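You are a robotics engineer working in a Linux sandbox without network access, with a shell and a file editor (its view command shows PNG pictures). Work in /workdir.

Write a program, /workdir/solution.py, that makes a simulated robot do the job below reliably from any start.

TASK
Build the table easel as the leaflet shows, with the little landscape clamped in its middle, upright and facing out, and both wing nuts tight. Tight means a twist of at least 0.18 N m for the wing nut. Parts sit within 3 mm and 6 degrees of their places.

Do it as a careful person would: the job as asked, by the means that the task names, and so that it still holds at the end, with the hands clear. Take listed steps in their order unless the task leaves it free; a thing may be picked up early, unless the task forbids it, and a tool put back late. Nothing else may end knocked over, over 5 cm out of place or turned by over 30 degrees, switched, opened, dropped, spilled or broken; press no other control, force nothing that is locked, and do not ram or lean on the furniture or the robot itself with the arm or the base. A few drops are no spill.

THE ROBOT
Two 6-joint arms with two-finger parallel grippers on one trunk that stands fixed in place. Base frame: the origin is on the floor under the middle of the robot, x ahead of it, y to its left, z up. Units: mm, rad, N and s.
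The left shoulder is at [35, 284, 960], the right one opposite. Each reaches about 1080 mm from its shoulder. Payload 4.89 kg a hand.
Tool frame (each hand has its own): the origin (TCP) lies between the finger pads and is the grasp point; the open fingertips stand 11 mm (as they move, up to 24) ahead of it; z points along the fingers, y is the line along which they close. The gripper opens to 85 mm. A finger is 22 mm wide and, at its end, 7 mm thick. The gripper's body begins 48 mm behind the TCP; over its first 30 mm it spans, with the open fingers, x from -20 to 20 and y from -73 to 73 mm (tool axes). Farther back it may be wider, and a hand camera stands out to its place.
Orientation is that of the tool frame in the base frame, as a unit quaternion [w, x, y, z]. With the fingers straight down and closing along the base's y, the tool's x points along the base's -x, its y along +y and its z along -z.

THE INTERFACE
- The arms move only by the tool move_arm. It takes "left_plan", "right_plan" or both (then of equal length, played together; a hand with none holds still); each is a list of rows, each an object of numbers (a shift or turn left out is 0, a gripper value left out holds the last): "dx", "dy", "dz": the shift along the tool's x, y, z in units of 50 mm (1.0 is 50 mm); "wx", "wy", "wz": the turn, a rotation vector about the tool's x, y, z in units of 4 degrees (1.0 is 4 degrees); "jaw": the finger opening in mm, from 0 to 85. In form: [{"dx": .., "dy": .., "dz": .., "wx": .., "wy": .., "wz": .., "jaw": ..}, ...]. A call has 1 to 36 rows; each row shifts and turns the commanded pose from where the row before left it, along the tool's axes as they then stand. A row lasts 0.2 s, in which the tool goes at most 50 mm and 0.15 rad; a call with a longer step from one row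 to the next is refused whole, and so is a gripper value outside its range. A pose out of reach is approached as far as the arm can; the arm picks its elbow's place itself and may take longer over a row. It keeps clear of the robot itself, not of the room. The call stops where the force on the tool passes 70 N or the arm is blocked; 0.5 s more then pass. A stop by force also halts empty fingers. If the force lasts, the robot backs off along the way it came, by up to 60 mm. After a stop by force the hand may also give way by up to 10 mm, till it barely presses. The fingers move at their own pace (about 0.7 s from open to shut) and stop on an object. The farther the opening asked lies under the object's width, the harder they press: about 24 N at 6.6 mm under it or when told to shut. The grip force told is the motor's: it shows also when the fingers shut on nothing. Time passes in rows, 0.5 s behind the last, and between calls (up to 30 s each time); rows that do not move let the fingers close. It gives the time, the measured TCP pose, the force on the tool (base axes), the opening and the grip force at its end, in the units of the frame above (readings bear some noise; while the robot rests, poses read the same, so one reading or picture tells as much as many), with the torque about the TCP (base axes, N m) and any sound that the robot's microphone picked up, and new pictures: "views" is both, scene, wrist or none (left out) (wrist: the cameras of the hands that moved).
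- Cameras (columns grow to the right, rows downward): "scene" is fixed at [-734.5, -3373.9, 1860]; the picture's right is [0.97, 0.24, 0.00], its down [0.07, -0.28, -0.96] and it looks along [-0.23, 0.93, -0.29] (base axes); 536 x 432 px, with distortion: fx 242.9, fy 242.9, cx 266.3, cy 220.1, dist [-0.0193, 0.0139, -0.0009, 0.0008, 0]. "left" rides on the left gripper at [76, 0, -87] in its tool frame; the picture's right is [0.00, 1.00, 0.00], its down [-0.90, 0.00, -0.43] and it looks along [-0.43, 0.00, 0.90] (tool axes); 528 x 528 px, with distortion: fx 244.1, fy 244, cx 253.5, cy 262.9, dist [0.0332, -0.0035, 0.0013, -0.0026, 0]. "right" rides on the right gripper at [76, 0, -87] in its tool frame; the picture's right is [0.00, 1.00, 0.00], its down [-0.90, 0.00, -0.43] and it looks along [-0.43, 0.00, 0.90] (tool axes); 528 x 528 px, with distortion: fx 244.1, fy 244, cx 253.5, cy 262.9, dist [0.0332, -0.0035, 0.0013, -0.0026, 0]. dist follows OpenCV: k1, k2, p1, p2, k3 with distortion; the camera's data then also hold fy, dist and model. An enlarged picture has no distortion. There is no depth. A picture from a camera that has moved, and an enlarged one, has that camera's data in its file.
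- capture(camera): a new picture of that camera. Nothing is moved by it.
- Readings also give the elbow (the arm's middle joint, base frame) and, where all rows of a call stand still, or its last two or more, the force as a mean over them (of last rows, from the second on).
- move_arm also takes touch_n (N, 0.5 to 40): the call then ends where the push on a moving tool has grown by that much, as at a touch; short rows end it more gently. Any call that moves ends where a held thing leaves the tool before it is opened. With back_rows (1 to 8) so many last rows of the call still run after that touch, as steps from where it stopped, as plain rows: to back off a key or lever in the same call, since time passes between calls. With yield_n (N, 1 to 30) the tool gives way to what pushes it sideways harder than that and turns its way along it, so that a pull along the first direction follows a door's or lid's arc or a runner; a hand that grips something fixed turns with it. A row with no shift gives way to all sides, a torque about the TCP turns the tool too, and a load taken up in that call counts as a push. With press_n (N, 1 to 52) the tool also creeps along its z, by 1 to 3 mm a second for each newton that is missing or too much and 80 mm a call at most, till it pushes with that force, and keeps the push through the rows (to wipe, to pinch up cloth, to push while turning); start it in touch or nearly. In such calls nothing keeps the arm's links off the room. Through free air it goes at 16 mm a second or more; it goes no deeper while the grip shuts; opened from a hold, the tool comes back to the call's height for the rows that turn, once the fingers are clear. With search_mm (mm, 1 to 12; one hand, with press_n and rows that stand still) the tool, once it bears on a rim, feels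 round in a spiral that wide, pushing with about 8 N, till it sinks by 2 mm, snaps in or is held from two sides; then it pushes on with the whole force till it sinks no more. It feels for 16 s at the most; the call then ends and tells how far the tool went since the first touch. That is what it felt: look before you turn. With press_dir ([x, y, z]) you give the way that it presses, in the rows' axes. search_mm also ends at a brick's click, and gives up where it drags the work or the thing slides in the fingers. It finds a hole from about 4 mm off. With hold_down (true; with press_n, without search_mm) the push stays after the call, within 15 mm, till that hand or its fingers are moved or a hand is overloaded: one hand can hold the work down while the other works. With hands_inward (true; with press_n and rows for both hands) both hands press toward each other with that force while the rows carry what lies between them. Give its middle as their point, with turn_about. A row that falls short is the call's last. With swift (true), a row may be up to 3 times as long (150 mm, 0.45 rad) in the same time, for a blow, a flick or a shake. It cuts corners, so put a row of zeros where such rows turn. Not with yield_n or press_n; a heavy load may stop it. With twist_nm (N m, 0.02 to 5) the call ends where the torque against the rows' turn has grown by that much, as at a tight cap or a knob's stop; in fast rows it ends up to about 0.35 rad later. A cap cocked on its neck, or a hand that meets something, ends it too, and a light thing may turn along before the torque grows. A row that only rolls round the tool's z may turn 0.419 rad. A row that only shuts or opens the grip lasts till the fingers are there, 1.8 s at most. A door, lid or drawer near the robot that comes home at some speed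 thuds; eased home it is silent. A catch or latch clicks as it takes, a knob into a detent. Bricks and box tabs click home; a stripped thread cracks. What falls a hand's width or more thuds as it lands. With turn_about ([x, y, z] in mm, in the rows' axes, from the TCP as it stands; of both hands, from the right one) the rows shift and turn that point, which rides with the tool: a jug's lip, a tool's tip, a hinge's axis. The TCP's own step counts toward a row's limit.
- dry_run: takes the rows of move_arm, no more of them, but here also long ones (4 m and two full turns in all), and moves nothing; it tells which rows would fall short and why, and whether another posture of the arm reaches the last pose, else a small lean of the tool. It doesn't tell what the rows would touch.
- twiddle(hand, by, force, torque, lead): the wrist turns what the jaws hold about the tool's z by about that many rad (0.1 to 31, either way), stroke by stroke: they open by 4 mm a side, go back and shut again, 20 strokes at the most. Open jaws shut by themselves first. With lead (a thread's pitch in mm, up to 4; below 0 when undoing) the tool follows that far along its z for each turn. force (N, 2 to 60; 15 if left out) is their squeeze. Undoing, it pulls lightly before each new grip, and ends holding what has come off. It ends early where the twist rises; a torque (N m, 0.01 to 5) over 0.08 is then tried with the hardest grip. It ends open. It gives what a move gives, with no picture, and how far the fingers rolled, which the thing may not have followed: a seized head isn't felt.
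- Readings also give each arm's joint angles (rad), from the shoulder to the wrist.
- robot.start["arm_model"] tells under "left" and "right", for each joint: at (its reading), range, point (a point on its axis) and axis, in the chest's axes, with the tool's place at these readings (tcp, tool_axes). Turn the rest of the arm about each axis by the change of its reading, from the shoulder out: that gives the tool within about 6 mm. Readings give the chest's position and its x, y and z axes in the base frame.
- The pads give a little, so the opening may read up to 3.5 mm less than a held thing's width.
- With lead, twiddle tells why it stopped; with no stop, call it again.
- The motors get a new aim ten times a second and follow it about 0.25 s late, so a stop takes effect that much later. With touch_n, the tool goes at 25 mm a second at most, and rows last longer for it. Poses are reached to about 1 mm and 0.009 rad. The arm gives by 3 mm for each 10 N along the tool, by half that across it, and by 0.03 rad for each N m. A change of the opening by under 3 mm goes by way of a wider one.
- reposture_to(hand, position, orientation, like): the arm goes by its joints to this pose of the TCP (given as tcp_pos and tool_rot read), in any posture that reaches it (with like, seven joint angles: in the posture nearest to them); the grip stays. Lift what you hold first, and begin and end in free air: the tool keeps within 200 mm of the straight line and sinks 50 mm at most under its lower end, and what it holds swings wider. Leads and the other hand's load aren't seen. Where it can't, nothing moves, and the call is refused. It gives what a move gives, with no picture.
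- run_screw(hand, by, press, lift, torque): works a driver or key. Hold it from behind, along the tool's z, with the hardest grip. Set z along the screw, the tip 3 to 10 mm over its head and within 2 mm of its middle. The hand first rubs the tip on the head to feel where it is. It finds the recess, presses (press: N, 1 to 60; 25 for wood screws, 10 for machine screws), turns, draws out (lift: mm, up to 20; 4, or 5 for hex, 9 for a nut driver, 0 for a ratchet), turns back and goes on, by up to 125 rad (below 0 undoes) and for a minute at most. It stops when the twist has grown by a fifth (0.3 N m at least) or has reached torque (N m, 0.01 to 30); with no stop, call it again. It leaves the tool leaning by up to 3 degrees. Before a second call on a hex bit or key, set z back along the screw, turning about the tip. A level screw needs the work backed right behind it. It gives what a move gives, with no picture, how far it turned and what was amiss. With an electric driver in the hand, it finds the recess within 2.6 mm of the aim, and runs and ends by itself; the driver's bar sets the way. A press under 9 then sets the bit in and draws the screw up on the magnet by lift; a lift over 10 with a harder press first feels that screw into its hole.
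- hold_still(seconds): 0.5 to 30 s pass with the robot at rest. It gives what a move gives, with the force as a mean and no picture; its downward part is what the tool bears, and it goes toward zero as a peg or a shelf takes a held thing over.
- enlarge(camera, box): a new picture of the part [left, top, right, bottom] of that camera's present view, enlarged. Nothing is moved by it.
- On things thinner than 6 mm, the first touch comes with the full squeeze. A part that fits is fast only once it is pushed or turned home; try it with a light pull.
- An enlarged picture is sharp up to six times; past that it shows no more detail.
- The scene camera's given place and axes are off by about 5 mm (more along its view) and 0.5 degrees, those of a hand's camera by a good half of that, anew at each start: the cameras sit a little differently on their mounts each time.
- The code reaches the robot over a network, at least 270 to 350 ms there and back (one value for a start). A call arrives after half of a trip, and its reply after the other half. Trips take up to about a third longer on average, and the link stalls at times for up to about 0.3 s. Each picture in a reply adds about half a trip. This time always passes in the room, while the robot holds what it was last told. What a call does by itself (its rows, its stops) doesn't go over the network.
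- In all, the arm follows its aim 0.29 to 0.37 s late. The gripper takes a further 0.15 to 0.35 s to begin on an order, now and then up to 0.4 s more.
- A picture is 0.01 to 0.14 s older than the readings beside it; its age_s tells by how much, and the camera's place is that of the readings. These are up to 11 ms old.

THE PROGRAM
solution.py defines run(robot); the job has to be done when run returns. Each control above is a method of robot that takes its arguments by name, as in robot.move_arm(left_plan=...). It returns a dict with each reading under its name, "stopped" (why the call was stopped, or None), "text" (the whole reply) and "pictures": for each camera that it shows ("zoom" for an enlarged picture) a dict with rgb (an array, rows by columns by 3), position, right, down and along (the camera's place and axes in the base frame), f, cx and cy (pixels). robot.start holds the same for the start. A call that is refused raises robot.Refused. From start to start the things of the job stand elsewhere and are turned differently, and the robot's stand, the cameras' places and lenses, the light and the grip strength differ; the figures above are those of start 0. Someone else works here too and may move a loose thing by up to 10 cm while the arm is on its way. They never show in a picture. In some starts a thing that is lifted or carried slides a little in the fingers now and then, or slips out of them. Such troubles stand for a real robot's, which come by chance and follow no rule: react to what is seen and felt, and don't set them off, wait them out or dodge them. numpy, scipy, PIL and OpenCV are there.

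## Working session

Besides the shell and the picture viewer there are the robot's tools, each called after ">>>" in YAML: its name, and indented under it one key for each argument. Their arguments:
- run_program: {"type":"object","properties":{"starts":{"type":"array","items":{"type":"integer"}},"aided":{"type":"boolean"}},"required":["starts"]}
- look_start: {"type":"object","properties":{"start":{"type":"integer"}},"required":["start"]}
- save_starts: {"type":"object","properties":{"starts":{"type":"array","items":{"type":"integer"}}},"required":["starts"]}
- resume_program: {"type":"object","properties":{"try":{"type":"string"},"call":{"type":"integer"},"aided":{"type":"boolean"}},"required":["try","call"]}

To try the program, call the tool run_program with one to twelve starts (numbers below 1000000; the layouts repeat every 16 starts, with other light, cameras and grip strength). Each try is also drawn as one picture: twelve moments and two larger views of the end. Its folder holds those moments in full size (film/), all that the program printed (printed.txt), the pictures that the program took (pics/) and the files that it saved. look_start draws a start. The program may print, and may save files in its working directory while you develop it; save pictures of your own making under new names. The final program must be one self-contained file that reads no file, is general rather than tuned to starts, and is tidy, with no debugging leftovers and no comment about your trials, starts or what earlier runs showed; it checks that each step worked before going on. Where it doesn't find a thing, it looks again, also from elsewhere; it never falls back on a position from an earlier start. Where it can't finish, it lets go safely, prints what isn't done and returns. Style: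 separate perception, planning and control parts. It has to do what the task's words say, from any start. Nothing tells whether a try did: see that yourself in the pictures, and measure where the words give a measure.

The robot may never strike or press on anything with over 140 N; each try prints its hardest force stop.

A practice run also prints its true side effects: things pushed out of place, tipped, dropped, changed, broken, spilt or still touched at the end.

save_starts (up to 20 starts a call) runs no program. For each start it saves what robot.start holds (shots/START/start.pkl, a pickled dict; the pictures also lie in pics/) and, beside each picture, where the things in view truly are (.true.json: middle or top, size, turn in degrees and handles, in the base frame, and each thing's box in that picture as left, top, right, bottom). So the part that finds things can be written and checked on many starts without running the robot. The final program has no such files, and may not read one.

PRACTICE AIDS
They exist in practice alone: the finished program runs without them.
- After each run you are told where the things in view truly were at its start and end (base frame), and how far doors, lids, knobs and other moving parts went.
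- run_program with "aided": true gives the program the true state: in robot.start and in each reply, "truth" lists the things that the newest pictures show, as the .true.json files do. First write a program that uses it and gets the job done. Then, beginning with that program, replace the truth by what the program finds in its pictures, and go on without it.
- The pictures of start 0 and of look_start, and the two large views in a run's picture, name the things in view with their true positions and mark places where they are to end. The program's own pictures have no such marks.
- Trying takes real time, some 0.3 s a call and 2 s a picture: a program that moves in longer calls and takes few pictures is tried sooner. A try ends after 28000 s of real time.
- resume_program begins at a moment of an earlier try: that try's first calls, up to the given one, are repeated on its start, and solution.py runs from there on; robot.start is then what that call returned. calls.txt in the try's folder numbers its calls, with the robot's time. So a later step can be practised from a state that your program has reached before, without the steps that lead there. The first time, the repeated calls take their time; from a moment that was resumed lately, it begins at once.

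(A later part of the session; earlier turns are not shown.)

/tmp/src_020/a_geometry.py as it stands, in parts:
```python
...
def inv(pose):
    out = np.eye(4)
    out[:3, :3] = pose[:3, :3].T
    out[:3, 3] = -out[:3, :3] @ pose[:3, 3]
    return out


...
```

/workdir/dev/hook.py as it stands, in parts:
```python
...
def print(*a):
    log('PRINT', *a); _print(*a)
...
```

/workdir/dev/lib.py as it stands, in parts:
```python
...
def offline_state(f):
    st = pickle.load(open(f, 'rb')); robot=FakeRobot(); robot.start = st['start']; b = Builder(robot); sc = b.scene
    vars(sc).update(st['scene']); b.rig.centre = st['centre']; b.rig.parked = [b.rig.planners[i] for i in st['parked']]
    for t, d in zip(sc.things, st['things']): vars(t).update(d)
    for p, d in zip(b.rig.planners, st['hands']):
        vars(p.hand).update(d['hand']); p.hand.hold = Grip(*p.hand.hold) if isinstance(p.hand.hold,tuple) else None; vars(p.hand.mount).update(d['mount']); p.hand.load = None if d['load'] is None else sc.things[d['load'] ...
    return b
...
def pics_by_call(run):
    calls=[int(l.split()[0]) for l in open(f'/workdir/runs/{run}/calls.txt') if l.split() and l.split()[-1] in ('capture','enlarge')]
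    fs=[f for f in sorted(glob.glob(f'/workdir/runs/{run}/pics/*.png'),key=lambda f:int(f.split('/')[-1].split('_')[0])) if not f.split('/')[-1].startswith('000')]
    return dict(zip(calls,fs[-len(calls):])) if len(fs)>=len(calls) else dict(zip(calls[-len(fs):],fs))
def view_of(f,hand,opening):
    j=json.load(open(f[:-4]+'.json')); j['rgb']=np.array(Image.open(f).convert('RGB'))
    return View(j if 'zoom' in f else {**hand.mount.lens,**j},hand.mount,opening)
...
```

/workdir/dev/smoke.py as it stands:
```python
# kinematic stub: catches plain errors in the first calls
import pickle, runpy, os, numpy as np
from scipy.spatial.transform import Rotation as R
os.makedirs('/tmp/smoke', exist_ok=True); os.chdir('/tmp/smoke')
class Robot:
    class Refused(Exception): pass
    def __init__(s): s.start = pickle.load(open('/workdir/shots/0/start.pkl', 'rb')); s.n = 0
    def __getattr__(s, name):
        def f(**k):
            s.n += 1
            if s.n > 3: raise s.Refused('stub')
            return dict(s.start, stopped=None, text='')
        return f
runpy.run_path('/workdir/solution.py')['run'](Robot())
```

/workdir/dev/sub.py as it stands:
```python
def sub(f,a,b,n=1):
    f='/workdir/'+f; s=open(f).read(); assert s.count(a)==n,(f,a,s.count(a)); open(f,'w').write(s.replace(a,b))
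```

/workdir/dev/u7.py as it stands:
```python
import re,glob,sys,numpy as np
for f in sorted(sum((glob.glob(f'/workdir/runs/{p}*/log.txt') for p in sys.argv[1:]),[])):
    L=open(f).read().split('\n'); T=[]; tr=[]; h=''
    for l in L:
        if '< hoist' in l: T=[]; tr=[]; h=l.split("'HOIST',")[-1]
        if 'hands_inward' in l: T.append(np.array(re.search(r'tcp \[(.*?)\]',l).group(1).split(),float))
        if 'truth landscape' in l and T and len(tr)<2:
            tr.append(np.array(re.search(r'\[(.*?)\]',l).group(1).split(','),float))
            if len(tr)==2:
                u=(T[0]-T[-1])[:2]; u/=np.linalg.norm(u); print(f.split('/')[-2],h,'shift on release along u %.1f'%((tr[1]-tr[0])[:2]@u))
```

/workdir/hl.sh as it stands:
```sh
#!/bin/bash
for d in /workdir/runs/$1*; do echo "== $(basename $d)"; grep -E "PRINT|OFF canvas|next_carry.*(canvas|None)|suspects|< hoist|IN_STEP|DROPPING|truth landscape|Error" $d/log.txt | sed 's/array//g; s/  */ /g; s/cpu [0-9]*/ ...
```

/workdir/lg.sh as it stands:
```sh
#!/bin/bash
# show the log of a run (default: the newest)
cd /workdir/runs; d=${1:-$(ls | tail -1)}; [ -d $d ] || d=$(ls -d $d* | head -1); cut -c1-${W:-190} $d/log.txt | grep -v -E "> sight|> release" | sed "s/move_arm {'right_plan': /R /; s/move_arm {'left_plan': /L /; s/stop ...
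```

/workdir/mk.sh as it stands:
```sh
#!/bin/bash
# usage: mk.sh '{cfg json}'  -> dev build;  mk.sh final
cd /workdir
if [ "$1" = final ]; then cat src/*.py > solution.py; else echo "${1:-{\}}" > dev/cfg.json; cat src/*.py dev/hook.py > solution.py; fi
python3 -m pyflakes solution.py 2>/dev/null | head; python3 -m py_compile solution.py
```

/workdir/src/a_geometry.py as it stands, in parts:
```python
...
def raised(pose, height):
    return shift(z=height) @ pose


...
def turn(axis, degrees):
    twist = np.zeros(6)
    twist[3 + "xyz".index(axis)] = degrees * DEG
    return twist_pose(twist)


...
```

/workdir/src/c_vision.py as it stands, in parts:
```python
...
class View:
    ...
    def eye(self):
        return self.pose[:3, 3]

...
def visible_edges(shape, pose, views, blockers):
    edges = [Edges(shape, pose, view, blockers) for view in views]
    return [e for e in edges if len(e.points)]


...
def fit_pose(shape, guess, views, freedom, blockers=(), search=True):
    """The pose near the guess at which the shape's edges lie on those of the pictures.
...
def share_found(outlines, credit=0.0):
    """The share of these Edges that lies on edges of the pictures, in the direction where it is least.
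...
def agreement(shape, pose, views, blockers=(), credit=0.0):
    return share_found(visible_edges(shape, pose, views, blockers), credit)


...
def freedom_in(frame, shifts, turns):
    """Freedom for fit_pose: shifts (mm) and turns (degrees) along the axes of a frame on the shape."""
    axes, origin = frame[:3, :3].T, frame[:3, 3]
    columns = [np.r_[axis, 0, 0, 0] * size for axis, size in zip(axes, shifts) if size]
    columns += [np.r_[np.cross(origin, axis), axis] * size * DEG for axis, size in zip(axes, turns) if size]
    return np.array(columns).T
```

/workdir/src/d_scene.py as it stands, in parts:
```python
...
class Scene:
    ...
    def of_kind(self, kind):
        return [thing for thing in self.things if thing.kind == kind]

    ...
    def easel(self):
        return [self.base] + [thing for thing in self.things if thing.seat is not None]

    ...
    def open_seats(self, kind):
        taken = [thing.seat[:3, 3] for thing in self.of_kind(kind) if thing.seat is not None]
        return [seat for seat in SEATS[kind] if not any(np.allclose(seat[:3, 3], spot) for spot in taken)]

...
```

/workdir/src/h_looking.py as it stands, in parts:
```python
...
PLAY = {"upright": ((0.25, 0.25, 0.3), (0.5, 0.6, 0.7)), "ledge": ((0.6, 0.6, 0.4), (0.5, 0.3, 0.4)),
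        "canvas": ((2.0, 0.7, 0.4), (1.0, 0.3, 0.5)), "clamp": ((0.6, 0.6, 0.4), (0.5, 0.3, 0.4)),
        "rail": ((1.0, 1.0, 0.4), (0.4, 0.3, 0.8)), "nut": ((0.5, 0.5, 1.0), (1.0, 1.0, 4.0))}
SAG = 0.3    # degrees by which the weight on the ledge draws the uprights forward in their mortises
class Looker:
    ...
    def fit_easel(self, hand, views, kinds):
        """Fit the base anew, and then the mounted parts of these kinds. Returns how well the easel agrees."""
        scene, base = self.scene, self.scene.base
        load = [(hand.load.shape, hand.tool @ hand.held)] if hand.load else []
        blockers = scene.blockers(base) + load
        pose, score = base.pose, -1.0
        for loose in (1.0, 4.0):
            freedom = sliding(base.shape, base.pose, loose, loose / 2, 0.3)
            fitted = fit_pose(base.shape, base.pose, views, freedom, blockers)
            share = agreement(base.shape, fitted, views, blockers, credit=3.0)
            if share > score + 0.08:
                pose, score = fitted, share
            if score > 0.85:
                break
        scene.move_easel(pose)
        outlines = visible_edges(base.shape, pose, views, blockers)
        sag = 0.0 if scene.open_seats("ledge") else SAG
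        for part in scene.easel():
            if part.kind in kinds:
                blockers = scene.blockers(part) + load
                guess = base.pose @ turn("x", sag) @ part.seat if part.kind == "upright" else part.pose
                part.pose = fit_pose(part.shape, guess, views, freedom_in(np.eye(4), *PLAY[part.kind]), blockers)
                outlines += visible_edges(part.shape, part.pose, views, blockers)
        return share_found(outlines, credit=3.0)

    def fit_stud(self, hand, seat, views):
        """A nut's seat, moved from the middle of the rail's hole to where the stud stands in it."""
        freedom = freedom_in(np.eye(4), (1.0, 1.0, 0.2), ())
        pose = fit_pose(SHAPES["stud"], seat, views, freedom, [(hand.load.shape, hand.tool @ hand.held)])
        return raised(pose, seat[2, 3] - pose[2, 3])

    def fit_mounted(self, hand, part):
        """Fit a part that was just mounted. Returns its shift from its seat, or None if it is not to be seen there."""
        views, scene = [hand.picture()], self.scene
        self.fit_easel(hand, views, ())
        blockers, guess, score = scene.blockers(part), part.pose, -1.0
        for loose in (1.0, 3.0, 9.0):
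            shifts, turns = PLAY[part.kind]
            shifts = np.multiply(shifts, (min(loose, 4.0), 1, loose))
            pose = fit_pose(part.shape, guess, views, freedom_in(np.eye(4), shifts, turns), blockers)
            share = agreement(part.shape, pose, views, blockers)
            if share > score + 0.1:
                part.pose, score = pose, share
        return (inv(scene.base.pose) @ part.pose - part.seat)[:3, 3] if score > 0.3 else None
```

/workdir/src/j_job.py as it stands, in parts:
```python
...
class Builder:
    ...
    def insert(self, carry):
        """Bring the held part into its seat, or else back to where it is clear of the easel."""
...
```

>>> run_program:
  starts: [268,269,270,271,272,274,275,280]
  aided: true

```text
start 268: the program ran to its end; ended at 469 s after 165 calls; force stops 0; side effects: none; picture: runs/065_start268/film.png
truly, at the start (base frame, mm): easel base middle [687.0, 57.0, 741.0], turned -41.0 degrees; easel upright middle [544.0, 123.0, 727.0], turned -44.0 degrees; easel upright middle [553.0, 218.0, 727.0], turned -46.0 degrees; dark easel ledge middle [589.0, -88.0, 735.0], turned -40.0 degrees; little landscape middle [955.0, -35.0, 791.0], turned -48.0 degrees; pale easel clamp middle [867.0, -150.0, 732.0], turned -48.0 degrees; head rail middle [762.0, -221.0, 727.0], turned -42.0 degrees; wing nut middle [734.0, -307.0, 729.0], turned -133.0 degrees; wing nut middle [845.0, -39.0, 729.0], turned -38.0 degrees; leaflet middle [914.0, 223.0, 853.0], turned -47.0 degrees
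truly, at the end (base frame, mm): easel base middle [687.0, 57.0, 741.0], turned -41.0 degrees; easel upright middle [645.0, 92.0, 860.0], turned 139.0 degrees; easel upright middle [728.0, 21.0, 860.0], turned 139.0 degrees; dark easel ledge middle [682.0, 50.0, 797.0], turned -41.0 degrees; little landscape middle [674.0, 40.0, 862.0], turned -41.0 degrees; pale easel clamp middle [867.0, -150.0, 732.0], turned -48.0 degrees; head rail middle [762.0, -221.0, 727.0], turned -42.0 degrees; wing nut middle [734.0, -307.0, 729.0], turned -133.0 degrees; wing nut middle [845.0, -39.0, 729.0], turned -38.0 degrees
The easel is built.
calls 165 cpu 63 real 341

start 269: the program ran to its end; ended at 457 s after 152 calls; force stops 0; side effects: none; picture: runs/065_start269/film.png
truly, at the start (base frame, mm): easel base middle [707.0, 46.0, 741.0], turned 32.0 degrees; easel upright middle [560.0, 125.0, 727.0], turned -43.0 degrees; easel upright middle [445.0, 139.0, 727.0], turned -46.0 degrees; dark easel ledge middle [582.0, -123.0, 735.0], turned -41.0 degrees; little landscape middle [942.0, -66.0, 791.0], turned -33.0 degrees; pale easel clamp middle [825.0, -163.0, 732.0], turned -46.0 degrees; head rail middle [745.0, -244.0, 727.0], turned -49.0 degrees; wing nut middle [704.0, -284.0, 729.0], turned -158.0 degrees; wing nut middle [750.0, -368.0, 729.0], turned -27.0 degrees; leaflet middle [875.0, 243.0, 853.0], turned -40.0 degrees; brass thumb nut middle [829.0, -349.0, 735.0], turned -45.0 degrees
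truly, at the end (base frame, mm): easel base middle [707.0, 43.0, 741.0], turned 32.0 degrees; easel upright middle [660.0, 14.0, 859.0], turned 32.0 degrees; easel upright middle [753.0, 73.0, 859.0], turned 32.0 degrees; dark easel ledge middle [702.0, 50.0, 797.0], turned -148.0 degrees; little landscape middle [696.0, 61.0, 863.0], turned -148.0 degrees; pale easel clamp middle [825.0, -163.0, 732.0], turned -46.0 degrees; head rail middle [745.0, -244.0, 727.0], turned -49.0 degrees; wing nut middle [704.0, -284.0, 729.0], turned -158.0 degrees; wing nut middle [750.0, -368.0, 729.0], turned -27.0 degrees
The easel is built.
calls 152 cpu 64 real 334

start 270: the program ran to its end; ended at 322 s after 117 calls; force stops 0; side effects: none; picture: runs/065_start270/film.png
truly, at the start (base frame, mm): easel base middle [425.0, -508.0, 741.0], turned 104.0 degrees; easel upright middle [370.0, -347.0, 727.0], turned -90.0 degrees; easel upright middle [315.0, -295.0, 727.0], turned -91.0 degrees; dark easel ledge middle [262.0, -606.0, 735.0], turned -90.0 degrees; little landscape middle [484.0, -735.0, 791.0], turned -90.0 degrees; pale easel clamp middle [365.0, -787.0, 732.0], turned -116.0 degrees; head rail middle [548.0, -734.0, 727.0], turned 98.0 degrees; wing nut middle [188.0, -663.0, 729.0], turned 102.0 degrees; wing nut middle [183.0, -767.0, 729.0], turned -65.0 degrees; orange oil study middle [336.0, -978.0, 776.0], turned -90.0 degrees; brass thumb nut middle [239.0, -936.0, 735.0], turned -90.0 degrees; brass thumb nut middle [239.0, -883.0, 735.0], turned -90.0 degrees; fibre washer middle [239.0, -988.0, 739.0], turned -90.0 degrees; green oil study middle [372.0, -978.0, 776.0], turned -90.0 degrees; fittings board middle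 [239.0, -963.0, 728.0], turned -90.0 degrees; fibre washer middle [239.0, -1038.0, 739.0], turned -90.0 degrees
truly, at the end (base frame, mm): easel base middle [426.0, -507.0, 741.0], turned 104.0 degrees; easel upright middle [439.0, -561.0, 859.0], turned 104.0 degrees; easel upright middle [412.0, -454.0, 859.0], turned 104.0 degrees; dark easel ledge middle [417.0, -510.0, 797.0], turned -76.0 degrees; little landscape middle [344.0, -676.0, 785.0], turned 20.0 degrees; pale easel clamp middle [365.0, -787.0, 732.0], turned -116.0 degrees; head rail middle [548.0, -734.0, 727.0], turned 98.0 degrees; wing nut middle [188.0, -663.0, 729.0], turned 102.0 degrees; wing nut middle [183.0, -767.0, 729.0], turned -65.0 degrees
the right arm finds no clear way
Not done: 1 x canvas not mounted
calls 117 cpu 30 real 218

start 271: the program ran to its end; ended at 635 s after 226 calls; force stops 0; side effects: none; picture: runs/065_start271/film.png
truly, at the start (base frame, mm): easel base middle [476.0, -500.0, 741.0], turned -90.0 degrees; easel upright middle [415.0, -352.0, 727.0], turned -88.0 degrees; easel upright middle [402.0, -277.0, 727.0], turned -87.0 degrees; dark easel ledge middle [284.0, -529.0, 735.0], turned -69.0 degrees; little landscape middle [568.0, -762.0, 791.0], turned -81.0 degrees; pale easel clamp middle [457.0, -715.0, 732.0], turned -116.0 degrees; head rail middle [237.0, -752.0, 727.0], turned 79.0 degrees; wing nut middle [335.0, -742.0, 729.0], turned -59.0 degrees; wing nut middle [426.0, -839.0, 729.0], turned -103.0 degrees; leaflet middle [769.0, -496.0, 853.0], turned -92.0 degrees
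truly, at the end (base frame, mm): easel base middle [474.0, -500.0, 741.0], turned -89.0 degrees; easel upright middle [474.0, -555.0, 860.0], turned 91.0 degrees; easel upright middle [473.0, -445.0, 860.0], turned 91.0 degrees; dark easel ledge middle [465.0, -500.0, 797.0], turned -89.0 degrees; little landscape middle [452.0, -500.0, 862.0], turned -89.0 degrees; pale easel clamp middle [457.0, -715.0, 732.0], turned -116.0 degrees; head rail middle [237.0, -752.0, 727.0], turned 79.0 degrees; wing nut middle [335.0, -742.0, 729.0], turned -59.0 degrees; wing nut middle [426.0, -839.0, 729.0], turned -103.0 degrees
The easel is built.
calls 226 cpu 64 real 406

start 272: the program ran to its end; ended at 477 s after 175 calls; force stops 0; side effects: none; picture: runs/065_start272/film.png
truly, at the start (base frame, mm): easel base middle [694.0, 40.0, 741.0], turned -40.0 degrees; easel upright middle [537.0, 113.0, 727.0], turned -49.0 degrees; easel upright middle [448.0, 138.0, 727.0], turned -44.0 degrees; dark easel ledge middle [562.0, -71.0, 735.0], turned -30.0 degrees; little landscape middle [897.0, -71.0, 791.0], turned -56.0 degrees; pale easel clamp middle [802.0, -156.0, 732.0], turned -43.0 degrees; head rail middle [703.0, -225.0, 727.0], turned -51.0 degrees; wing nut middle [898.0, -263.0, 729.0], turned 57.0 degrees; wing nut middle [902.0, -197.0, 729.0], turned 46.0 degrees; brass thumb nut middle [829.0, -349.0, 735.0], turned -45.0 degrees; brass thumb nut middle [866.0, -386.0, 735.0], turned -45.0 degrees; leaflet middle [886.0, 231.0, 853.0], turned -47.0 degrees; fittings board middle [885.0, -406.0, 728.0], turned -45.0 degrees; fibre washer middle [903.0, -423.0, 739.0], turned -45.0 degrees; orange oil study middle [965.0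, -348.0, 776.0], turned -45.0 degrees; green oil study middle [990.0, -322.0, 776.0], turned -45.0 degrees
truly, at the end (base frame, mm): easel base middle [696.0, 41.0, 741.0], turned -40.0 degrees; easel upright middle [653.0, 76.0, 860.0], turned -40.0 degrees; easel upright middle [737.0, 5.0, 860.0], turned -40.0 degrees; dark easel ledge middle [690.0, 34.0, 797.0], turned -40.0 degrees; little landscape middle [682.0, 24.0, 862.0], turned -40.0 degrees; pale easel clamp middle [802.0, -156.0, 732.0], turned -43.0 degrees; head rail middle [703.0, -225.0, 727.0], turned -51.0 degrees; wing nut middle [898.0, -263.0, 729.0], turned 57.0 degrees; wing nut middle [902.0, -197.0, 729.0], turned 46.0 degrees
The easel is built.
calls 175 cpu 61 real 321

start 274: the program ran to its end; ended at 606 s after 209 calls; force stops 0; side effects: none; picture: runs/065_start274/film.png
truly, at the start (base frame, mm): easel base middle [497.0, -467.0, 741.0], turned -89.0 degrees; easel upright middle [374.0, -327.0, 727.0], turned -89.0 degrees; easel upright middle [409.0, -229.0, 727.0], turned -85.0 degrees; dark easel ledge middle [338.0, -489.0, 735.0], turned -96.0 degrees; little landscape middle [541.0, -680.0, 791.0], turned -86.0 degrees; pale easel clamp middle [424.0, -675.0, 732.0], turned -90.0 degrees; head rail middle [304.0, -670.0, 727.0], turned 158.0 degrees; wing nut middle [294.0, -754.0, 729.0], turned 170.0 degrees; wing nut middle [471.0, -790.0, 729.0], turned -48.0 degrees; fibre washer middle [289.0, -938.0, 739.0], turned -90.0 degrees; brass thumb nut middle [289.0, -886.0, 735.0], turned -90.0 degrees; fibre washer middle [289.0, -988.0, 739.0], turned -90.0 degrees; orange oil study middle [386.0, -928.0, 776.0], turned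 -90.0 degrees; brass thumb nut middle [289.0, -833.0, 735.0], turned -90.0 degrees; fittings board middle [289.0, -913.0, 728.0], turned -90.0 degrees; green oil study middle [422.0, -928.0, 776.0], turned -90.0 degrees
truly, at the end (base frame, mm): easel base middle [498.0, -469.0, 741.0], turned -88.0 degrees; easel upright middle [499.0, -524.0, 859.0], turned 92.0 degrees; easel upright middle [496.0, -414.0, 859.0], turned -88.0 degrees; dark easel ledge middle [489.0, -470.0, 797.0], turned -88.0 degrees; little landscape middle [477.0, -468.0, 863.0], turned -88.0 degrees; pale easel clamp middle [424.0, -675.0, 732.0], turned -90.0 degrees; head rail middle [304.0, -670.0, 727.0], turned 158.0 degrees; wing nut middle [294.0, -754.0, 729.0], turned 170.0 degrees; wing nut middle [471.0, -790.0, 729.0], turned -48.0 degrees
the ledge slipped out of the fingers
the ledge slipped out of the fingers
The easel is built.
calls 209 cpu 81 real 415

start 275: the program ran to its end; ended at 623 s after 210 calls; force stops 0; side effects: none; picture: runs/065_start275/film.png
truly, at the start (base frame, mm): easel base middle [541.0, -512.0, 741.0], turned 94.0 degrees; easel upright middle [406.0, -341.0, 727.0], turned -90.0 degrees; easel upright middle [364.0, -264.0, 727.0], turned -87.0 degrees; dark easel ledge middle [341.0, -492.0, 735.0], turned -100.0 degrees; little landscape middle [547.0, -777.0, 791.0], turned -72.0 degrees; pale easel clamp middle [437.0, -741.0, 732.0], turned -93.0 degrees; head rail middle [311.0, -695.0, 727.0], turned 86.0 degrees; wing nut middle [248.0, -798.0, 729.0], turned 80.0 degrees; wing nut middle [371.0, -705.0, 729.0], turned 122.0 degrees; brass thumb nut middle [289.0, -936.0, 735.0], turned -90.0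 degrees; brass thumb nut middle [289.0, -883.0, 735.0], turned -90.0 degrees; fibre washer middle [289.0, -988.0, 739.0], turned -90.0 degrees; orange oil study middle [386.0, -978.0, 776.0], turned -90.0 degrees; fittings board middle [289.0, -963.0, 728.0], turned -90.0 degrees; fibre washer middle [289.0, -1038.0, 739.0], turned -90.0 degrees; green oil study middle [422.0, -978.0, 776.0], turned -90.0 degrees
truly, at the end (base frame, mm): easel base middle [540.0, -512.0, 741.0], turned 95.0 degrees; easel upright middle [544.0, -567.0, 860.0], turned 95.0 degrees; easel upright middle [534.0, -457.0, 860.0], turned -85.0 degrees; dark easel ledge middle [531.0, -513.0, 797.0], turned -85.0 degrees; little landscape middle [518.0, -515.0, 862.0], turned -85.0 degrees; pale easel clamp middle [437.0, -741.0, 732.0], turned -93.0 degrees; head rail middle [311.0, -695.0, 727.0], turned 86.0 degrees; wing nut middle [248.0, -798.0, 729.0], turned 80.0 degrees; wing nut middle [371.0, -705.0, 729.0], turned 122.0 degrees
the canvas slipped out of the fingers
The easel is built.
calls 210 cpu 78 real 425

start 280: the program ran to its end; ended at 2266 s after 1231 calls; force stops 0; side effects: none; picture: runs/065_start280/film.png
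truly, at the start (base frame, mm): easel base middle [524.0, -506.0, 741.0], turned -91.0 degrees; easel upright middle [448.0, -367.0, 727.0], turned -90.0 degrees; easel upright middle [481.0, -297.0, 727.0], turned -99.0 degrees; dark easel ledge middle [325.0, -508.0, 735.0], turned 108.0 degrees; little landscape middle [578.0, -719.0, 791.0], turned -89.0 degrees; pale easel clamp middle [474.0, -724.0, 732.0], turned 87.0 degrees; head rail middle [376.0, -763.0, 727.0], turned -99.0 degrees; wing nut middle [316.0, -820.0, 729.0], turned 18.0 degrees; wing nut middle [302.0, -720.0, 729.0], turned 124.0 degrees; brass thumb nut middle [339.0, -936.0, 735.0], turned -90.0 degrees; brass thumb nut middle [339.0, -883.0, 735.0], turned -90.0 degrees; fibre washer middle [339.0, -988.0, 739.0], turned -90.0 degrees; fittings board middle [339.0, -963.0, 728.0], turned -90.0 degrees; fibre washer middle [339.0, -1038.0, 739.0], turned -90.0 degrees; orange oil study middle [436.0, -978.0, 776.0], turned -90.0 degrees; green oil study middle [472.0, -978.0, 776.0], turned -90.0 degrees
truly, at the end (base frame, mm): easel base middle [530.0, -507.0, 741.0], turned -95.0 degrees; easel upright middle [535.0, -452.0, 859.0], turned -95.0 degrees; easel upright middle [526.0, -562.0, 859.0], turned 85.0 degrees; dark easel ledge middle [522.0, -507.0, 797.0], turned -95.0 degrees; little landscape middle [492.0, -328.0, 785.0], turned -180.0 degrees; pale easel clamp middle [474.0, -724.0, 732.0], turned 87.0 degrees; head rail middle [376.0, -763.0, 727.0], turned -99.0 degrees; wing nut middle [316.0, -820.0, 729.0], turned 18.0 degrees; wing nut middle [302.0, -720.0, 729.0], turned 124.0 degrees
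the canvas does not go in
the canvas does not go in
the canvas does not go in
the canvas does not go in
the canvas does not go in
the canvas does not go in
the canvas could not be mounted
Not done: 1 x canvas not mounted
calls 1231 cpu 125 real 1454
```

```bash
cd /workdir; python3 dev/u7.py 065; ./hl.sh 065 | grep "==\|hoist\|IN_STEP False" | cut -c1-110 | uniq -c
```

```text
065_start268  0, (180, 25, 0.0), (0, 25, 2.1)] shift on release along u 0.0
065_start269  0, (0, 15, 0.0), (180, 15, 0.0)] shift on release along u 0.0
065_start271  3, (0, 15, 0.0), (180, 56, 0.0)] shift on release along u 1.4
065_start272  1, (0, 15, 0.0), (180, 15, 0.0)] shift on release along u 2.2
065_start274  0, (0, 15, 0.0), (180, 15, 0.0)] shift on release along u 2.0
065_start275  1, (0, 25, 2.1), (180, 42, 0.2)] shift on release along u 1.0
065_start280  3, (0, 42, 0.2), (180, 25, 0.0)] shift on release along u 0.0
      1 == 065_start268
      1 < hoist  ['HOIST', 0, (180, 25, 0.0), (0, 25, 2.1)]
      1 == 065_start269
      1 < hoist  ['HOIST', 0, (0, 15, 0.0), (180, 15, 0.0)]
      1 == 065_start270
      1 == 065_start271
      1 < hoist  ['HOIST', 3, (0, 15, 0.0), (180, 56, 0.0)]
      1 == 065_start272
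      1 < hoist  ['HOIST', 1, (0, 15, 0.0), (180, 15, 0.0)]
      1 == 065_start274
      1 < hoist  ['HOIST', 0, (0, 15, 0.0), (180, 15, 0.0)]
      1 == 065_start275
      1 < hoist  ['HOIST', 1, (0, 25, 2.1), (180, 42, 0.2)]
      1 == 065_start280
      1 < hoist  ['HOIST', 3, (0, 42, 0.2), (180, 25, 0.0)]
```

```bash
cd /workdir; grep -B3 -m1 "no clear way" runs/065_start270/log.txt | cut -c1-150; grep -c "> mount canvas" runs/065_start270/log.txt; W=210 ./lg.sh 065_start280 > /tmp/l.txt; grep -n "OFF\|next_carry\|PRINT\|> mount\|> insert" /tmp/l.txt | cut -c1-130 | head -40; n=$(grep -n "> insert" /tmp/l.txt | sed -n 4p | cut -d: -f1); sed -n "$((n-10)),$((n+42))p" /tmp/l.txt | grep -v EXTRA
```

```text
  #104 t281 move_arm {'right_plan': 9, 'touch_n': 5.0}  tcp [ 483.1 -739.2  845.8] F [-0.1  0.5  0.5] T [-2.  0.  1.] gap 32.3  
  #105 t283 move_arm {'right_plan': 1} [0.0] tcp [ 483.1 -739.2  845.9] F [0.9 0.2 0.2] T [ 1. -3. -1.] gap 15.9  
  #106 t285 move_arm {'right_plan': 6}  tcp [ 483.  -739.6  884.8] F [-0.6 -0.2 -1. ] T [-1.  4.  2.] gap 15.9  
PRINT the right arm finds no clear way
0
30:> mount upright
31:< next_carry cpu 1 upright right cost 3.4 slant 45 open 36 lean 90 
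42:> insert
62: OFF upright [0. -0. 0.1]
67:> mount upright
68:< next_carry cpu 0 upright right cost 8.3 slant 45 open 36 lean 90 
78:> insert
97: OFF upright [-0. 0.1 0.1]
102:> mount ledge
103:< next_carry cpu 0 ledge right cost 8.3 slant 0 open 12.099999999999998 lean 0 
114:> insert
177: OFF ledge [-2.4 4.1 -9. ]
212:> mount canvas
213:< next_carry cpu 3 None
244:< next_carry cpu 1 canvas left cost 8.1 slant 45 open 24 lean 90 RELAY [355.4 -566. 719.4] lean 0
274:< next_carry cpu 2 canvas left cost 5.5 slant 45 open 24 lean 90 RELAY [381.5 -390.3 719.4] lean 0
297:< next_carry cpu 0 canvas right cost 3.4 slant 0 open 32.0 lean 0 
310:> insert
505:PRINT the canvas does not go in
506:> insert
754:PRINT the canvas does not go in
766:< next_carry cpu 0 canvas right cost 2.6 slant 0 open 32.0 lean 0 
776:> insert
977:PRINT the canvas does not go in
978:> insert
1231:PRINT the canvas does not go in
1243:< next_carry cpu 0 canvas right cost 2.6 slant 0 open 32.0 lean 0 
1253:> insert
1456:PRINT the canvas does not go in
1457:> insert
1734:PRINT the canvas does not go in
1735:PRINT the canvas could not be mounted
1754:PRINT Not done: 1 x canvas not mounted
1756:PRINT calls 1231 cpu 125 real 1454
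 #199 t588 L 2} tcp [349.2 425.6 1397.1] F [-0.6 -0.3 0.1] T [2. -3. -1.] gap 24.7 
 #200 t594 R 24} tcp [381.2 -391.1 892.9] F [0.8 0.8 -0.1] T [-2. 3. 1.] gap 0.0 
 #201 t596 R 1} [32.0] tcp [380.9 -391.1 893. ] F [-0.2 0.6 -0.5] T [1. 1. 3.] gap 31.9 
 fit canvas moved [-0.5 -1. -0. 0. 0. -0.1] agree 0.46 vs truth [-1.2 -0.6 -0.6] yaw -0.2 tilt 0.0/0
> grasp canvas
 #203 t598 R 1} tcp [381.1 -392.2 885.7] F [-0.8 -0.2 -0.8] T [1. 1. 3.] gap 31.9 
 #204 t601 R 10, touch_n: 5.0} tcp [378.9 -391.2 846.7] F [-0.7 -0.9 0.7] T [-1. 1. -3.] gap 31.9 
 #205 t603 R 1} [0.0] tcp [378.8 -391.2 846.6] F [-0.2 0. 0.3] T [2. -2. 1.] gap 16.0 
 #206 t605 R 6} tcp [378.9 -391.3 887. ] F [-0.2 0.4 -0.5] T [1. -1. 2.] gap 16.0 
> insert
 #207 t608 R 11} tcp [473.7 -502.3 963.9] F [0.1 0. -1. ] T [1. 0. 2.] gap 16.0 
 fit canvas moved [2. -0.9 0.1 0. -0.4 -0. ] agree 0.92 vs truth [-1.6 -1.2 -0.1] yaw -0.2 tilt 0.5/1
 fit canvas moved [2.4 -0.9 -0. 0. -0.6 -0. ] agree 0.92 vs truth [-1.6 -1.4 -0.2] yaw -0.2 tilt 0.7/1
 fit base moved [0.4 0.1 0. 0. 0. -0.1] agree 0.80 vs truth [-0.4 -0.7 0. ] yaw -0.4 tilt 0.0/0
 fit base moved [0.4 0.1 0. 0. 0. -0.1] agree 0.80 vs truth [-0.4 -0.7 -0. ] yaw -0.4 tilt 0.0/0
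 fit ledge moved [0. -1.9 -0.1 0.9 -0. 0.3] agree 0.09 vs truth [1.2 0.2 -9.8] yaw -0.1 tilt 0.8/1
 #210 t612 R 3} tcp [489.2 -503.7 943.9] F [-0.3 -0.1 -1.3] T [0. 1. 1.] gap 16.0 
> enter
 #211 t616 R 32, touch_n: 2.0} tcp [489.6 -503.2 935.2] F [-0.5 0.2 -0.1] T [-5. 1. 4.] gap 16.0 row16: TOUCH 
 #212 t620 R 17, touch_n: 10.0} tcp [509.7 -505.2 929. ] F [-1.5 -0.5 -0.4] T [1. 12. -1.] gap 16.0 
> lower
 #213 t622 R 4, touch_n: 8.0} tcp [511. -504.8 924.6] F [-1. 0.6 1.1] T [-10. 16. -2.] gap 16.0 row4: TOUCH 
 fit canvas moved [0.5 0.3 -0.1 0. -0.2 -0. ] agree 0.87 vs truth [-1.5 -0.9 -1. ] yaw -0.3 tilt 0.9/0
 #215 t624 R 1} tcp [511.5 -504.8 927.3] F [-0.6 -0.4 -0.9] T [6. 10. -6.] gap 16.0 
 #216 t626 R 3, touch_n: 8.0} tcp [510.8 -504.2 924.7] F [-0.1 1.4 1.1] T [-3. 8. -4.] gap 16.0 row3: TOUCH 
 fit canvas moved [0.6 0. -0.1 0. -0.3 -0. ] agree 0.87 vs truth [-0.6 -1.5 -1. ] yaw -0.1 tilt 0.8/0
 #218 t627 R 1} tcp [511.3 -504.4 926.6] F [-0.3 -0.3 -1.1] T [-4. 12. -5.] gap 16.0 
 #219 t629 R 3, touch_n: 8.0} tcp [510.3 -503.7 924.9] F [0.8 0.8 0.8] T [-11. 6. -3.] gap 16.0 row3: TOUCH 
 fit canvas moved [0.2 -0. -0.1 0. -0.1 -0. ] agree 0.87 vs truth [-1.1 -1.4 -0.8] yaw -0.2 tilt 0.8/1
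 #221 t631 R 1} tcp [510.1 -504.7 927.5] F [-0.7 0.8 -1.3] T [-1. 5. 2.] gap 16.0 
 #222 t633 R 3, touch_n: 8.0} tcp [510.4 -505.2 924.6] F [-1.1 1. -0.1] T [-12. 10. -9.] gap 16.0 row3: TOUCH 
 fit canvas moved [0.4 -0. -0.1 0. -0.2 -0. ] agree 0.87 vs truth [-1.1 -1.1 -1. ] yaw 0.1 tilt 0.8/0
 #224 t635 R 2} tcp [510.6 -505.2 926.6] F [-0.4 0. -0.4] T [2. 10. -3.] gap 16.0 
 #225 t637 R 3, touch_n: 8.0} tcp [510.7 -504. 924.5] F [0. -0.3 1.8] T [-20. 13. -8.] gap 16.0 row3: TOUCH 
 fit canvas moved [0.3 0. -0.1 0. -0.1 -0. ] agree 0.87 vs truth [-0.6 -1. -1.3] yaw 0.1 tilt 0.9/0
 #227 t638 R 1} tcp [510.7 -504. 927.4] F [-0.8 0.4 -1.3] T [2. 4. -2.] gap 16.0 
 #228 t640 R 3, touch_n: 8.0} tcp [510.5 -503.7 924.4] F [-0.4 0.3 0.1] T [-4. -1. -3.] gap 16.0 row3: TOUCH 
 fit canvas moved [0.2 0. -0. 0. -0.1 -0. ] agree 0.87 vs truth [-0.9 -1.6 -1.1] yaw -0.1 tilt 0.9/0
 #230 t642 R 2} tcp [510.5 -505.2 927.5] F [-0.4 0.5 -0.2] T [6. 9. -5.] gap 16.0 
> withdraw
 #231 t644 R 4} tcp [510.5 -506. 946. ] F [0.4 -0.5 -1.2] T [0. -1. -1.] gap 16.0 
 #232 t646 hold_still {seconds: 0.6} tcp [510.6 -506. 946. ] F [0.2 0.1 -1.4] T [-3. -2. -4.] gap 16.0 
 #233 t648 R 7} tcp [475. -502.7 954.3] F [0.3 0.1 -1.5] T [0. 0. 1.] gap 16.0 
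 fit canvas moved [0.1 -0. 0.4 0. -0.1 0. ] agree 0.92 vs truth [-1.4 -1.5 -1.1] yaw -0.1 tilt 1.5/1
 fit base moved [0.1 0.1 0. 0. 0. 0. ] agree 0.80 vs truth [-1.3 -0.8 0. ] yaw -0.3 tilt 0.0/0
 fit base moved [0.1 0.1 0. 0. 0. 0. ] agree 0.80 vs truth [-1.3 -0.8 0. ] yaw -0.3 tilt 0.0/0
 fit ledge moved [0.1 -0.2 0. 0.5 0. -0.2] agree 0.12 vs truth [0.9 2. -9.8] yaw -0.3 tilt 1.4/1
 #236 t651 R 2} tcp [487.5 -503.8 943.8] F [-0.7 0.1 -1.5] T [2. -3. -2.] gap 16.0 
> enter
 #237 t655 R 32, touch_n: 2.0} tcp [487.7 -503.6 935.8] F [0.1 0.3 0.9] T [-10. 0. 0.] gap 16.0 row15: TOUCH 
```

```bash
cd /workdir; sed -n 114,181p /tmp/l.txt | grep -v EXTRA | cut -c1-150; echo; grep -h "  OFF " runs/05[38]_*/log.txt runs/06[45]_*/log.txt runs/05[012]_*/log.txt | python3 -c "
import sys,re,collections,numpy as np
D=collections.defaultdict(list)
for l in sys.stdin:
    m=re.search(r'OFF (\w+) \[(.*)\]',l)
    if m: D[m[1]].append(np.array(m[2].split(),float))
for k,v in D.items():
    v=np.array(v); print(k,len(v),'sd',v.std(0).round(2),[x.tolist() for x in v if np.abs(x).max()>1.8])
"
```

```text
> insert
 #70 t211 R 36} tcp [418.4 -512.8 1083.9] F [-0.2 0.1 -2.2] T [-1. 1. 0.] gap 6.9 
 #71 t215 R 17} tcp [430.2 -502.8 1048.9] F [-0.2 0.2 -0.9] T [-1. 5. 1.] gap 6.9 
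 fit ledge moved [-1.3 0.2 0.1 -0.4 0.2 -0.2] agree 0.94 vs truth [0.5 0.7 -0.1] yaw 0.3 tilt 0.3/0
 fit base moved [0. -0. 0. 0. 0. 0.] agree 0.00 vs truth [-1.3 0.7 -0. ] yaw -0.4 tilt 0.0/0
 fit base moved [0. -0. 0. 0. 0. 0.] agree 0.00 vs truth [-1.3 0.7 -0. ] yaw -0.4 tilt 0.0/0
 fit upright moved [-0. -0. 0. 0.4 -0.1 -0. ] agree 0.62 vs truth [-0.8 0.4 -0.3] yaw -0.5 tilt 0.5/0
 fit upright moved [0. -0. 0. 0.4 0.5 -0. ] agree 0.54 vs truth [-2.5 -0.5 -0.3] yaw -0.5 tilt 0.6/0
 #74 t219 R 7} tcp [488.9 -506.5 1038.5] F [0.4 0.6 -1.9] T [1. 5. 3.] gap 6.9 
> enter
 #75 t226 R 35, touch_n: 3.0} tcp [489.4 -505.9 1010.8] F [0. -0.3 -1.2] T [-1. 6. 3.] gap 6.9 row30: TOUCH 
> withdraw
 #76 t229 R 10, touch_n: 4.0} tcp [489.4 -505. 1039.9] F [-0.4 -0.6 -1.3] T [0. 3. 2.] gap 6.9 
 #77 t230 hold_still {seconds: 0.6} tcp [489.5 -505. 1040. ] F [-0.9 0.4 -2. ] T [-1. 6. -2.] gap 6.9 
 #78 t234 R 11} tcp [430.2 -501.3 1048.7] F [-0.7 0.5 -0.8] T [-2. 2. -2.] gap 6.9 
 fit ledge moved [0.1 -0.1 0. -0.2 -0.6 -0. ] agree 0.96 vs truth [0.6 0.4 0.3] yaw -0.4 tilt 0.9/1
 fit base moved [0. -0. 0. 0. 0. 0.] agree 0.00 vs truth [-1.3 0.7 -0. ] yaw -0.4 tilt 0.0/0
 fit base moved [0. -0. 0. 0. 0. 0.] agree 0.00 vs truth [-1.3 0.7 -0. ] yaw -0.4 tilt 0.0/0
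 fit upright moved [-0. -0. 0. 0.4 -0.1 -0. ] agree 0.60 vs truth [-0.9 0.4 -0.3] yaw -0.5 tilt 0.4/0
 fit upright moved [0. -0. -0. 0.5 0.3 0. ] agree 0.52 vs truth [-2.8 -0. -0.3] yaw -0.4 tilt 0.6/0
 #81 t238 R 7} tcp [489.2 -505.4 1039.9] F [0.1 0. -1.2] T [-1. 3. 0.] gap 6.9 
> enter
 #82 t245 R 35, touch_n: 3.0} tcp [489.9 -505. 1011.8] F [1.1 0.8 -1.6] T [-2. 5. 2.] gap 6.9 row29: TOUCH 
> withdraw
 #83 t248 R 10, touch_n: 4.0} tcp [489.9 -505.3 1038.2] F [-0.4 0. -1.2] T [2. 6. -2.] gap 6.9 
 #84 t249 hold_still {seconds: 0.6} tcp [489.9 -505.3 1038.1] F [-0.2 -0.1 -2. ] T [-3. 4. 0.] gap 6.9 
 #85 t252 R 11} tcp [429.6 -502.1 1046.8] F [0.1 -0.2 -2.3] T [5. 1. 1.] gap 6.9 
 fit ledge moved [0.1 -0.1 0. -0. -0.4 0. ] agree 0.95 vs truth [0.3 1. -0.3] yaw -0.5 tilt 0.4/1
 fit base moved [-0. -0.9 -0. 0. 0. 0.4] agree 0.19 vs truth [-2.2 0.8 -0. ] yaw -0.1 tilt 0.0/0
 fit base moved [-0.4 -2.1 -0. 0. 0. 0.2] agree 0.02 vs truth [-3.4 1.1 -0. ] yaw -0.3 tilt 0.0/0
 fit upright moved [-0. -0.1 0.1 1. -0.2 -0. ] agree 0.56 vs truth [-1.8 0.6 -0.3] yaw -0.3 tilt 1.0/0
 fit upright moved [0. -0. -0. 0.3 0. -0. ] agree 0.32 vs truth [-4.3 1.2 -0.3] yaw -0.3 tilt 0.3/0
 #88 t256 R 6} tcp [487.8 -504.5 1039.5] F [0.4 -0.1 -2. ] T [-1. 5. -1.] gap 6.9 
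> enter
 #89 t259 R 35, touch_n: 3.0} tcp [486.4 -503.8 1032.8] F [-0.8 -0.6 -0.7] T [-1. 3. 3.] gap 6.9 row10: TOUCH 
> withdraw
 #90 t261 R 2} tcp [486.4 -503.9 1038.4] F [0.2 0. -1.7] T [0. 5. -1.] gap 6.9 
 #91 t262 hold_still {seconds: 0.6} tcp [486.4 -503.8 1038.3] F [0.3 0. -1.4] T [1. 5. 1.] gap 6.9 
 #92 t266 R 11} tcp [426.5 -499.6 1048.3] F [0. 0.5 -1.7] T [1. 1. 0.] gap 6.9 
 fit ledge moved [0.2 -0. -0.1 -0. -0.5 -0. ] agree 0.95 vs truth [0.2 0.3 -0.2] yaw -0.5 tilt 0.8/1
 fit base moved [0. 0. 0. 0. 0. 0.] agree 0.00 vs truth [-3.4 1.1 -0. ] yaw -0.3 tilt 0.0/0
 fit base moved [0. 0. 0. 0. 0. 0.] agree 0.00 vs truth [-3.4 1.1 -0. ] yaw -0.3 tilt 0.0/0
 fit upright moved [-0. -0.1 0.1 1. -0.2 -0. ] agree 0.65 vs truth [-1.8 0.7 -0.3] yaw -0.3 tilt 1.0/0
 fit upright moved [0. 0.1 0.1 -0.9 0.4 -0. ] agree 0.64 vs truth [-1.5 0.3 -0.2] yaw -0.3 tilt 1.0/0
 #95 t269 R 7} tcp [492.4 -509.7 1039.4] F [-1.1 0.7 -1.5] T [0. 1. -3.] gap 6.9 
> enter
 #96 t278 R 35, touch_n: 3.0} tcp [492.1 -507.8 1000.6] F [-0.1 0.2 -0.7] T [4. 4. 1.] gap 6.9 
> lower
 #97 t286 R 36, touch_n: 8.0} tcp [492.7 -505.9 892.8] F [-0.6 0.1 -1.5] T [3. 6. 4.] gap 6.9 
 #98 t292 R 23, touch_n: 8.0} tcp [493.2 -505. 823.9] F [0.3 -0.4 -1.3] T [1. 3. 1.] gap 6.9 
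 #99 t293 R 9, touch_n: 5.0} tcp [493. -505. 823.1] F [0.3 0.1 1. ] T [-3. -3. 3.] gap 6.9 row5: TOUCH 
> leave
 #100 t296 R 1} [12.099999999999998] tcp [493.3 -504.7 823.1] F [0.6 0. -0.1] T [-3. -1. 1.] gap 12.3 
 #101 t298 R 6} tcp [492.6 -505.8 866.9] F [-0.2 -0.9 0.2] T [-1. 2. -1.] gap 12.3 
 fit base moved [1. 0.4 0. 0. 0. 0.3] agree 0.15 vs truth [-6. 0.2 -0. ] yaw -0.0 tilt 0.0/0
 fit base moved [1. 5.8 0. 0. 0. 0. ] agree 0.94 vs truth [-0.6 0. -0. ] yaw -0.3 tilt 0.0/0
 fit ledge moved [-0.2 -1.3 -0.1 0.3 -0. 0.4] agree 0.37 vs truth [2.9 -1.9 -0.9] yaw -0.0 tilt 0.3/1
 fit ledge moved [-0.2 -1.1 -0.9 0.2 -0. 0.4] agree 0.42 vs truth [3.2 -1.9 -1.7] yaw 0.0 tilt 0.2/1
 fit ledge moved [-3.6 -0.4 -9. -0. -0.1 0.1] agree 0.50 vs truth [4.1 1.6 -9.8] yaw -0.3 tilt 0.1/1
 OFF ledge [-2.4 4.1 -9. ]
 truth base [526.0, -506.0, 741.0] yaw -91.0 tilt 0 foot 720.0
 truth ledge [517.0, -505.0, 797.0] yaw -91.0 tilt 1 foot 781.0
> approach canvas
 #103 t308 R 36} tcp [577.8 -713. 920.9] F [0.2 -0.2 0.7] T [-1. 1. 3.] gap 12.3 

upright 136 sd [0.02 0.06 0.82] [[-0.0, 0.0, -5.5], [0.1, 0.0, -5.3], [0.0, 0.0, -5.4]]
ledge 65 sd [0.64 0.75 1.16] [[0.4, 3.5, -0.1], [-2.4, 4.1, -9.0]]
canvas 69 sd [0.88 0.29 0.43] [[1.9, -0.2, 1.4], [-2.6, -0.4, 0.1], [-1.0, 0.9, -2.1], [-2.4, -0.2, 0.0], [-2.0, -0.6, 0.1], [-2.0, -0.2, 0.1]]
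clamp 46 sd [0.48 0.44 0.14] [[-0.3, -2.0, 0.2], [0.2, -1.9, 0.4]]
rail 46 sd [0.7  0.76 0.43] [[-0.6, -3.0, 0.1], [0.3, -0.7, 2.0], [0.2, -2.4, 0.4], [0.1, -2.4, 0.7], [-0.6, -3.0, 0.2], [-1.3, -3.2, 0.1], [-0.4, -2.3, 0.0], [0.3, -2.6, 0.9], [-0.4, -2.7, 0.1], [-1.0, -2.6, 0.1], [-0.8, -2.2, 0.1], [-0.9, -2.1, 0.0], [-1.5, -3.0, 0.0], [1.1, -2.9, -0.1], [-0.7, -1.9, 0.1], [0.1, -3.2, 0.5], [1.2, -2.0, 0.9], [-2.0, -1.3, 0.1], [-1.1, -2.0, 0.1], [0.4, -3.2, 1.6], [-0.9, -2.3, 0.1], [-1.2, -2.1, 0.1]]
```

```bash
cd /workdir; python3 - <<'EOF'
import sys; sys.path.insert(0,'dev')
from sub import sub
sub('src/h_looking.py','''        sag = 0.0 if scene.open_seats("ledge") else SAG
        for part in scene.easel():
            if part.kind in kinds:
                blockers = scene.blockers(part) + load
                guess = base.pose @ turn("x", sag) @ part.seat if part.kind == "upright" else part.pose
                part.pose = fit_pose(part.shape, guess, views, freedom_in(np.eye(4), *PLAY[part.kind]), blockers)
                outlines += visible_edges(part.shape, part.pose, views, blockers)
        return share_found(outlines, credit=3.0)
''','''        for part in scene.easel():
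            if part.kind in kinds:
                blockers = scene.blockers(part) + load
                self.fit_seated(part, views, blockers)
                outlines += visible_edges(part.shape, part.pose, views, blockers)
        return share_found(outlines, credit=3.0)

    def fit_seated(self, part, views, blockers, looser=()):
        """Fit a mounted part anew, from where it was and from its seat, but not under that. Returns its agreement."""
        seat = self.scene.base.pose @ turn("x", 0.0 if self.scene.open_seats("ledge") else SAG) @ part.seat
        guesses = [seat] if part.kind == "upright" else [part.pose, seat]
        (shifts, turns), score = PLAY[part.kind], -1.0
        for guess, loose in [(guess, 1.0) for guess in guesses] + [(guesses[0], loose) for loose in looser]:
            freedom = freedom_in(np.eye(4), np.multiply(shifts, (min(loose, 4.0), 1, loose)), turns)
            pose = fit_pose(part.shape, guess, views, freedom, blockers)
            share = agreement(part.shape, pose, views, blockers)
            if share > score + 0.1 and pose[2, 3] > seat[2, 3] - 3.0:
                part.pose, score = pose, share
        return score
''')
sub('src/h_looking.py','''        blockers, guess, score = scene.blockers(part), part.pose, -1.0
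        for loose in (1.0, 3.0, 9.0):
            shifts, turns = PLAY[part.kind]
            shifts = np.multiply(shifts, (min(loose, 4.0), 1, loose))
            pose = fit_pose(part.shape, guess, views, freedom_in(np.eye(4), shifts, turns), blockers)
            share = agreement(part.shape, pose, views, blockers)
            if share > score + 0.1:
                part.pose, score = pose, share
''','''        score = self.fit_seated(part, views, scene.blockers(part), (3.0, 9.0))
''')
EOF
ls runs/065_start280/*.pkl; grep -n "STATE" runs/065_start280/log.txt; grep -n "def agreement" -B22 -A6 src/c_vision.py
```

```text
runs/065_start280/state_1231.pkl
runs/065_start280/state_127.pkl
runs/065_start280/state_26.pkl
runs/065_start280/state_45.pkl
runs/065_start280/state_62.pkl
29:STATE 26
68:STATE 45
105:STATE 62
221:STATE 127
1805:STATE 1231
226-        matrix, vector = np.eye(len(amount)), -amount
227-        for edges in visible_edges(shape, guess @ twist_pose(freedom @ amount), views, blockers):
228-            offsets, scores = edges.match(spread)
229-            slopes = edges.slopes @ freedom
230-            weighted = slopes.T * robust_weights(offsets, scores, edges, spread)
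231-            matrix, vector = matrix + weighted @ slopes, vector + weighted @ offsets
232-        amount = amount + np.linalg.solve(matrix, vector)
233-    return guess @ twist_pose(freedom @ amount)
234-
235-
236-def share_found(outlines, credit=0.0):
237-    """The share of these Edges that lies on edges of the pictures, in the direction where it is least.
238-
239-    Credit counts as so many points found, for a thing that is trusted to be there while it is hidden.
240-    """
241-    total, found = (2 + credit) * np.eye(2), credit * np.eye(2)
242-    for edges in outlines:
243-        total = total + (edges.normals.T * edges.weights) @ edges.normals
244-        found = found + (edges.normals.T * edges.weights * edges.hits()) @ edges.normals
245-    return np.linalg.eigvals(np.linalg.solve(total, found)).real.min()
246-
247-
248:def agreement(shape, pose, views, blockers=(), credit=0.0):
249-    return share_found(visible_edges(shape, pose, views, blockers), credit)
250-
251-
252-def evidence(shape, pose, views, blockers=()):
253-    """The edge points that the views bear out, less those that they do not: this tells rival poses apart."""
254-    return sum(edges.weights @ (edges.hits() - 0.6) for edges in visible_edges(shape, pose, views, blockers))
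```

```bash
cd /workdir; grep -c fit_seated src/h_looking.py; cat > dev/h2.py <<'EOF'
exec(open('/workdir/dev/lib.py').read())
# replay the ledge's fit of run 065_start280 offline, from the wrong guess
run='065_start280'; b=offline_state(f'/workdir/runs/{run}/state_127.pkl'); sc=b.scene; hand=b.rig.planners[1].hand
P=pics_by_call(run); ledge=sc.of_kind('ledge')[0]; bad=ledge.pose
for n,op in ((102,12.3),(208,16)):
    for guess in (bad, raised(bad,9)):
        ledge.pose=guess; views=[view_of(P[n],hand,op)]
        s=b.looker.fit_seated(ledge,views,sc.blockers(ledge),(3.0,9.0) if n==102 else ())
        print(n,round(s,2),(inv(sc.base.pose)@ledge.pose-ledge.seat)[:3,3])
EOF
OMP_NUM_THREADS=1 python3 dev/h2.py
```

```text
3
102 0.95 [-0.69  0.09  0.1 ]
102 0.95 [-0.69  0.09  0.1 ]
208 0.51 [-0.06  0.15 -0.02]
208 0.51 [-0.06  0.15 -0.02]
```

```bash
cd /workdir; ./mk.sh '{}'; python3 dev/smoke.py | tail -1; rm -rf src_066; cp -r src src_066
```

```text
calls 3 cpu 1 real 0
```

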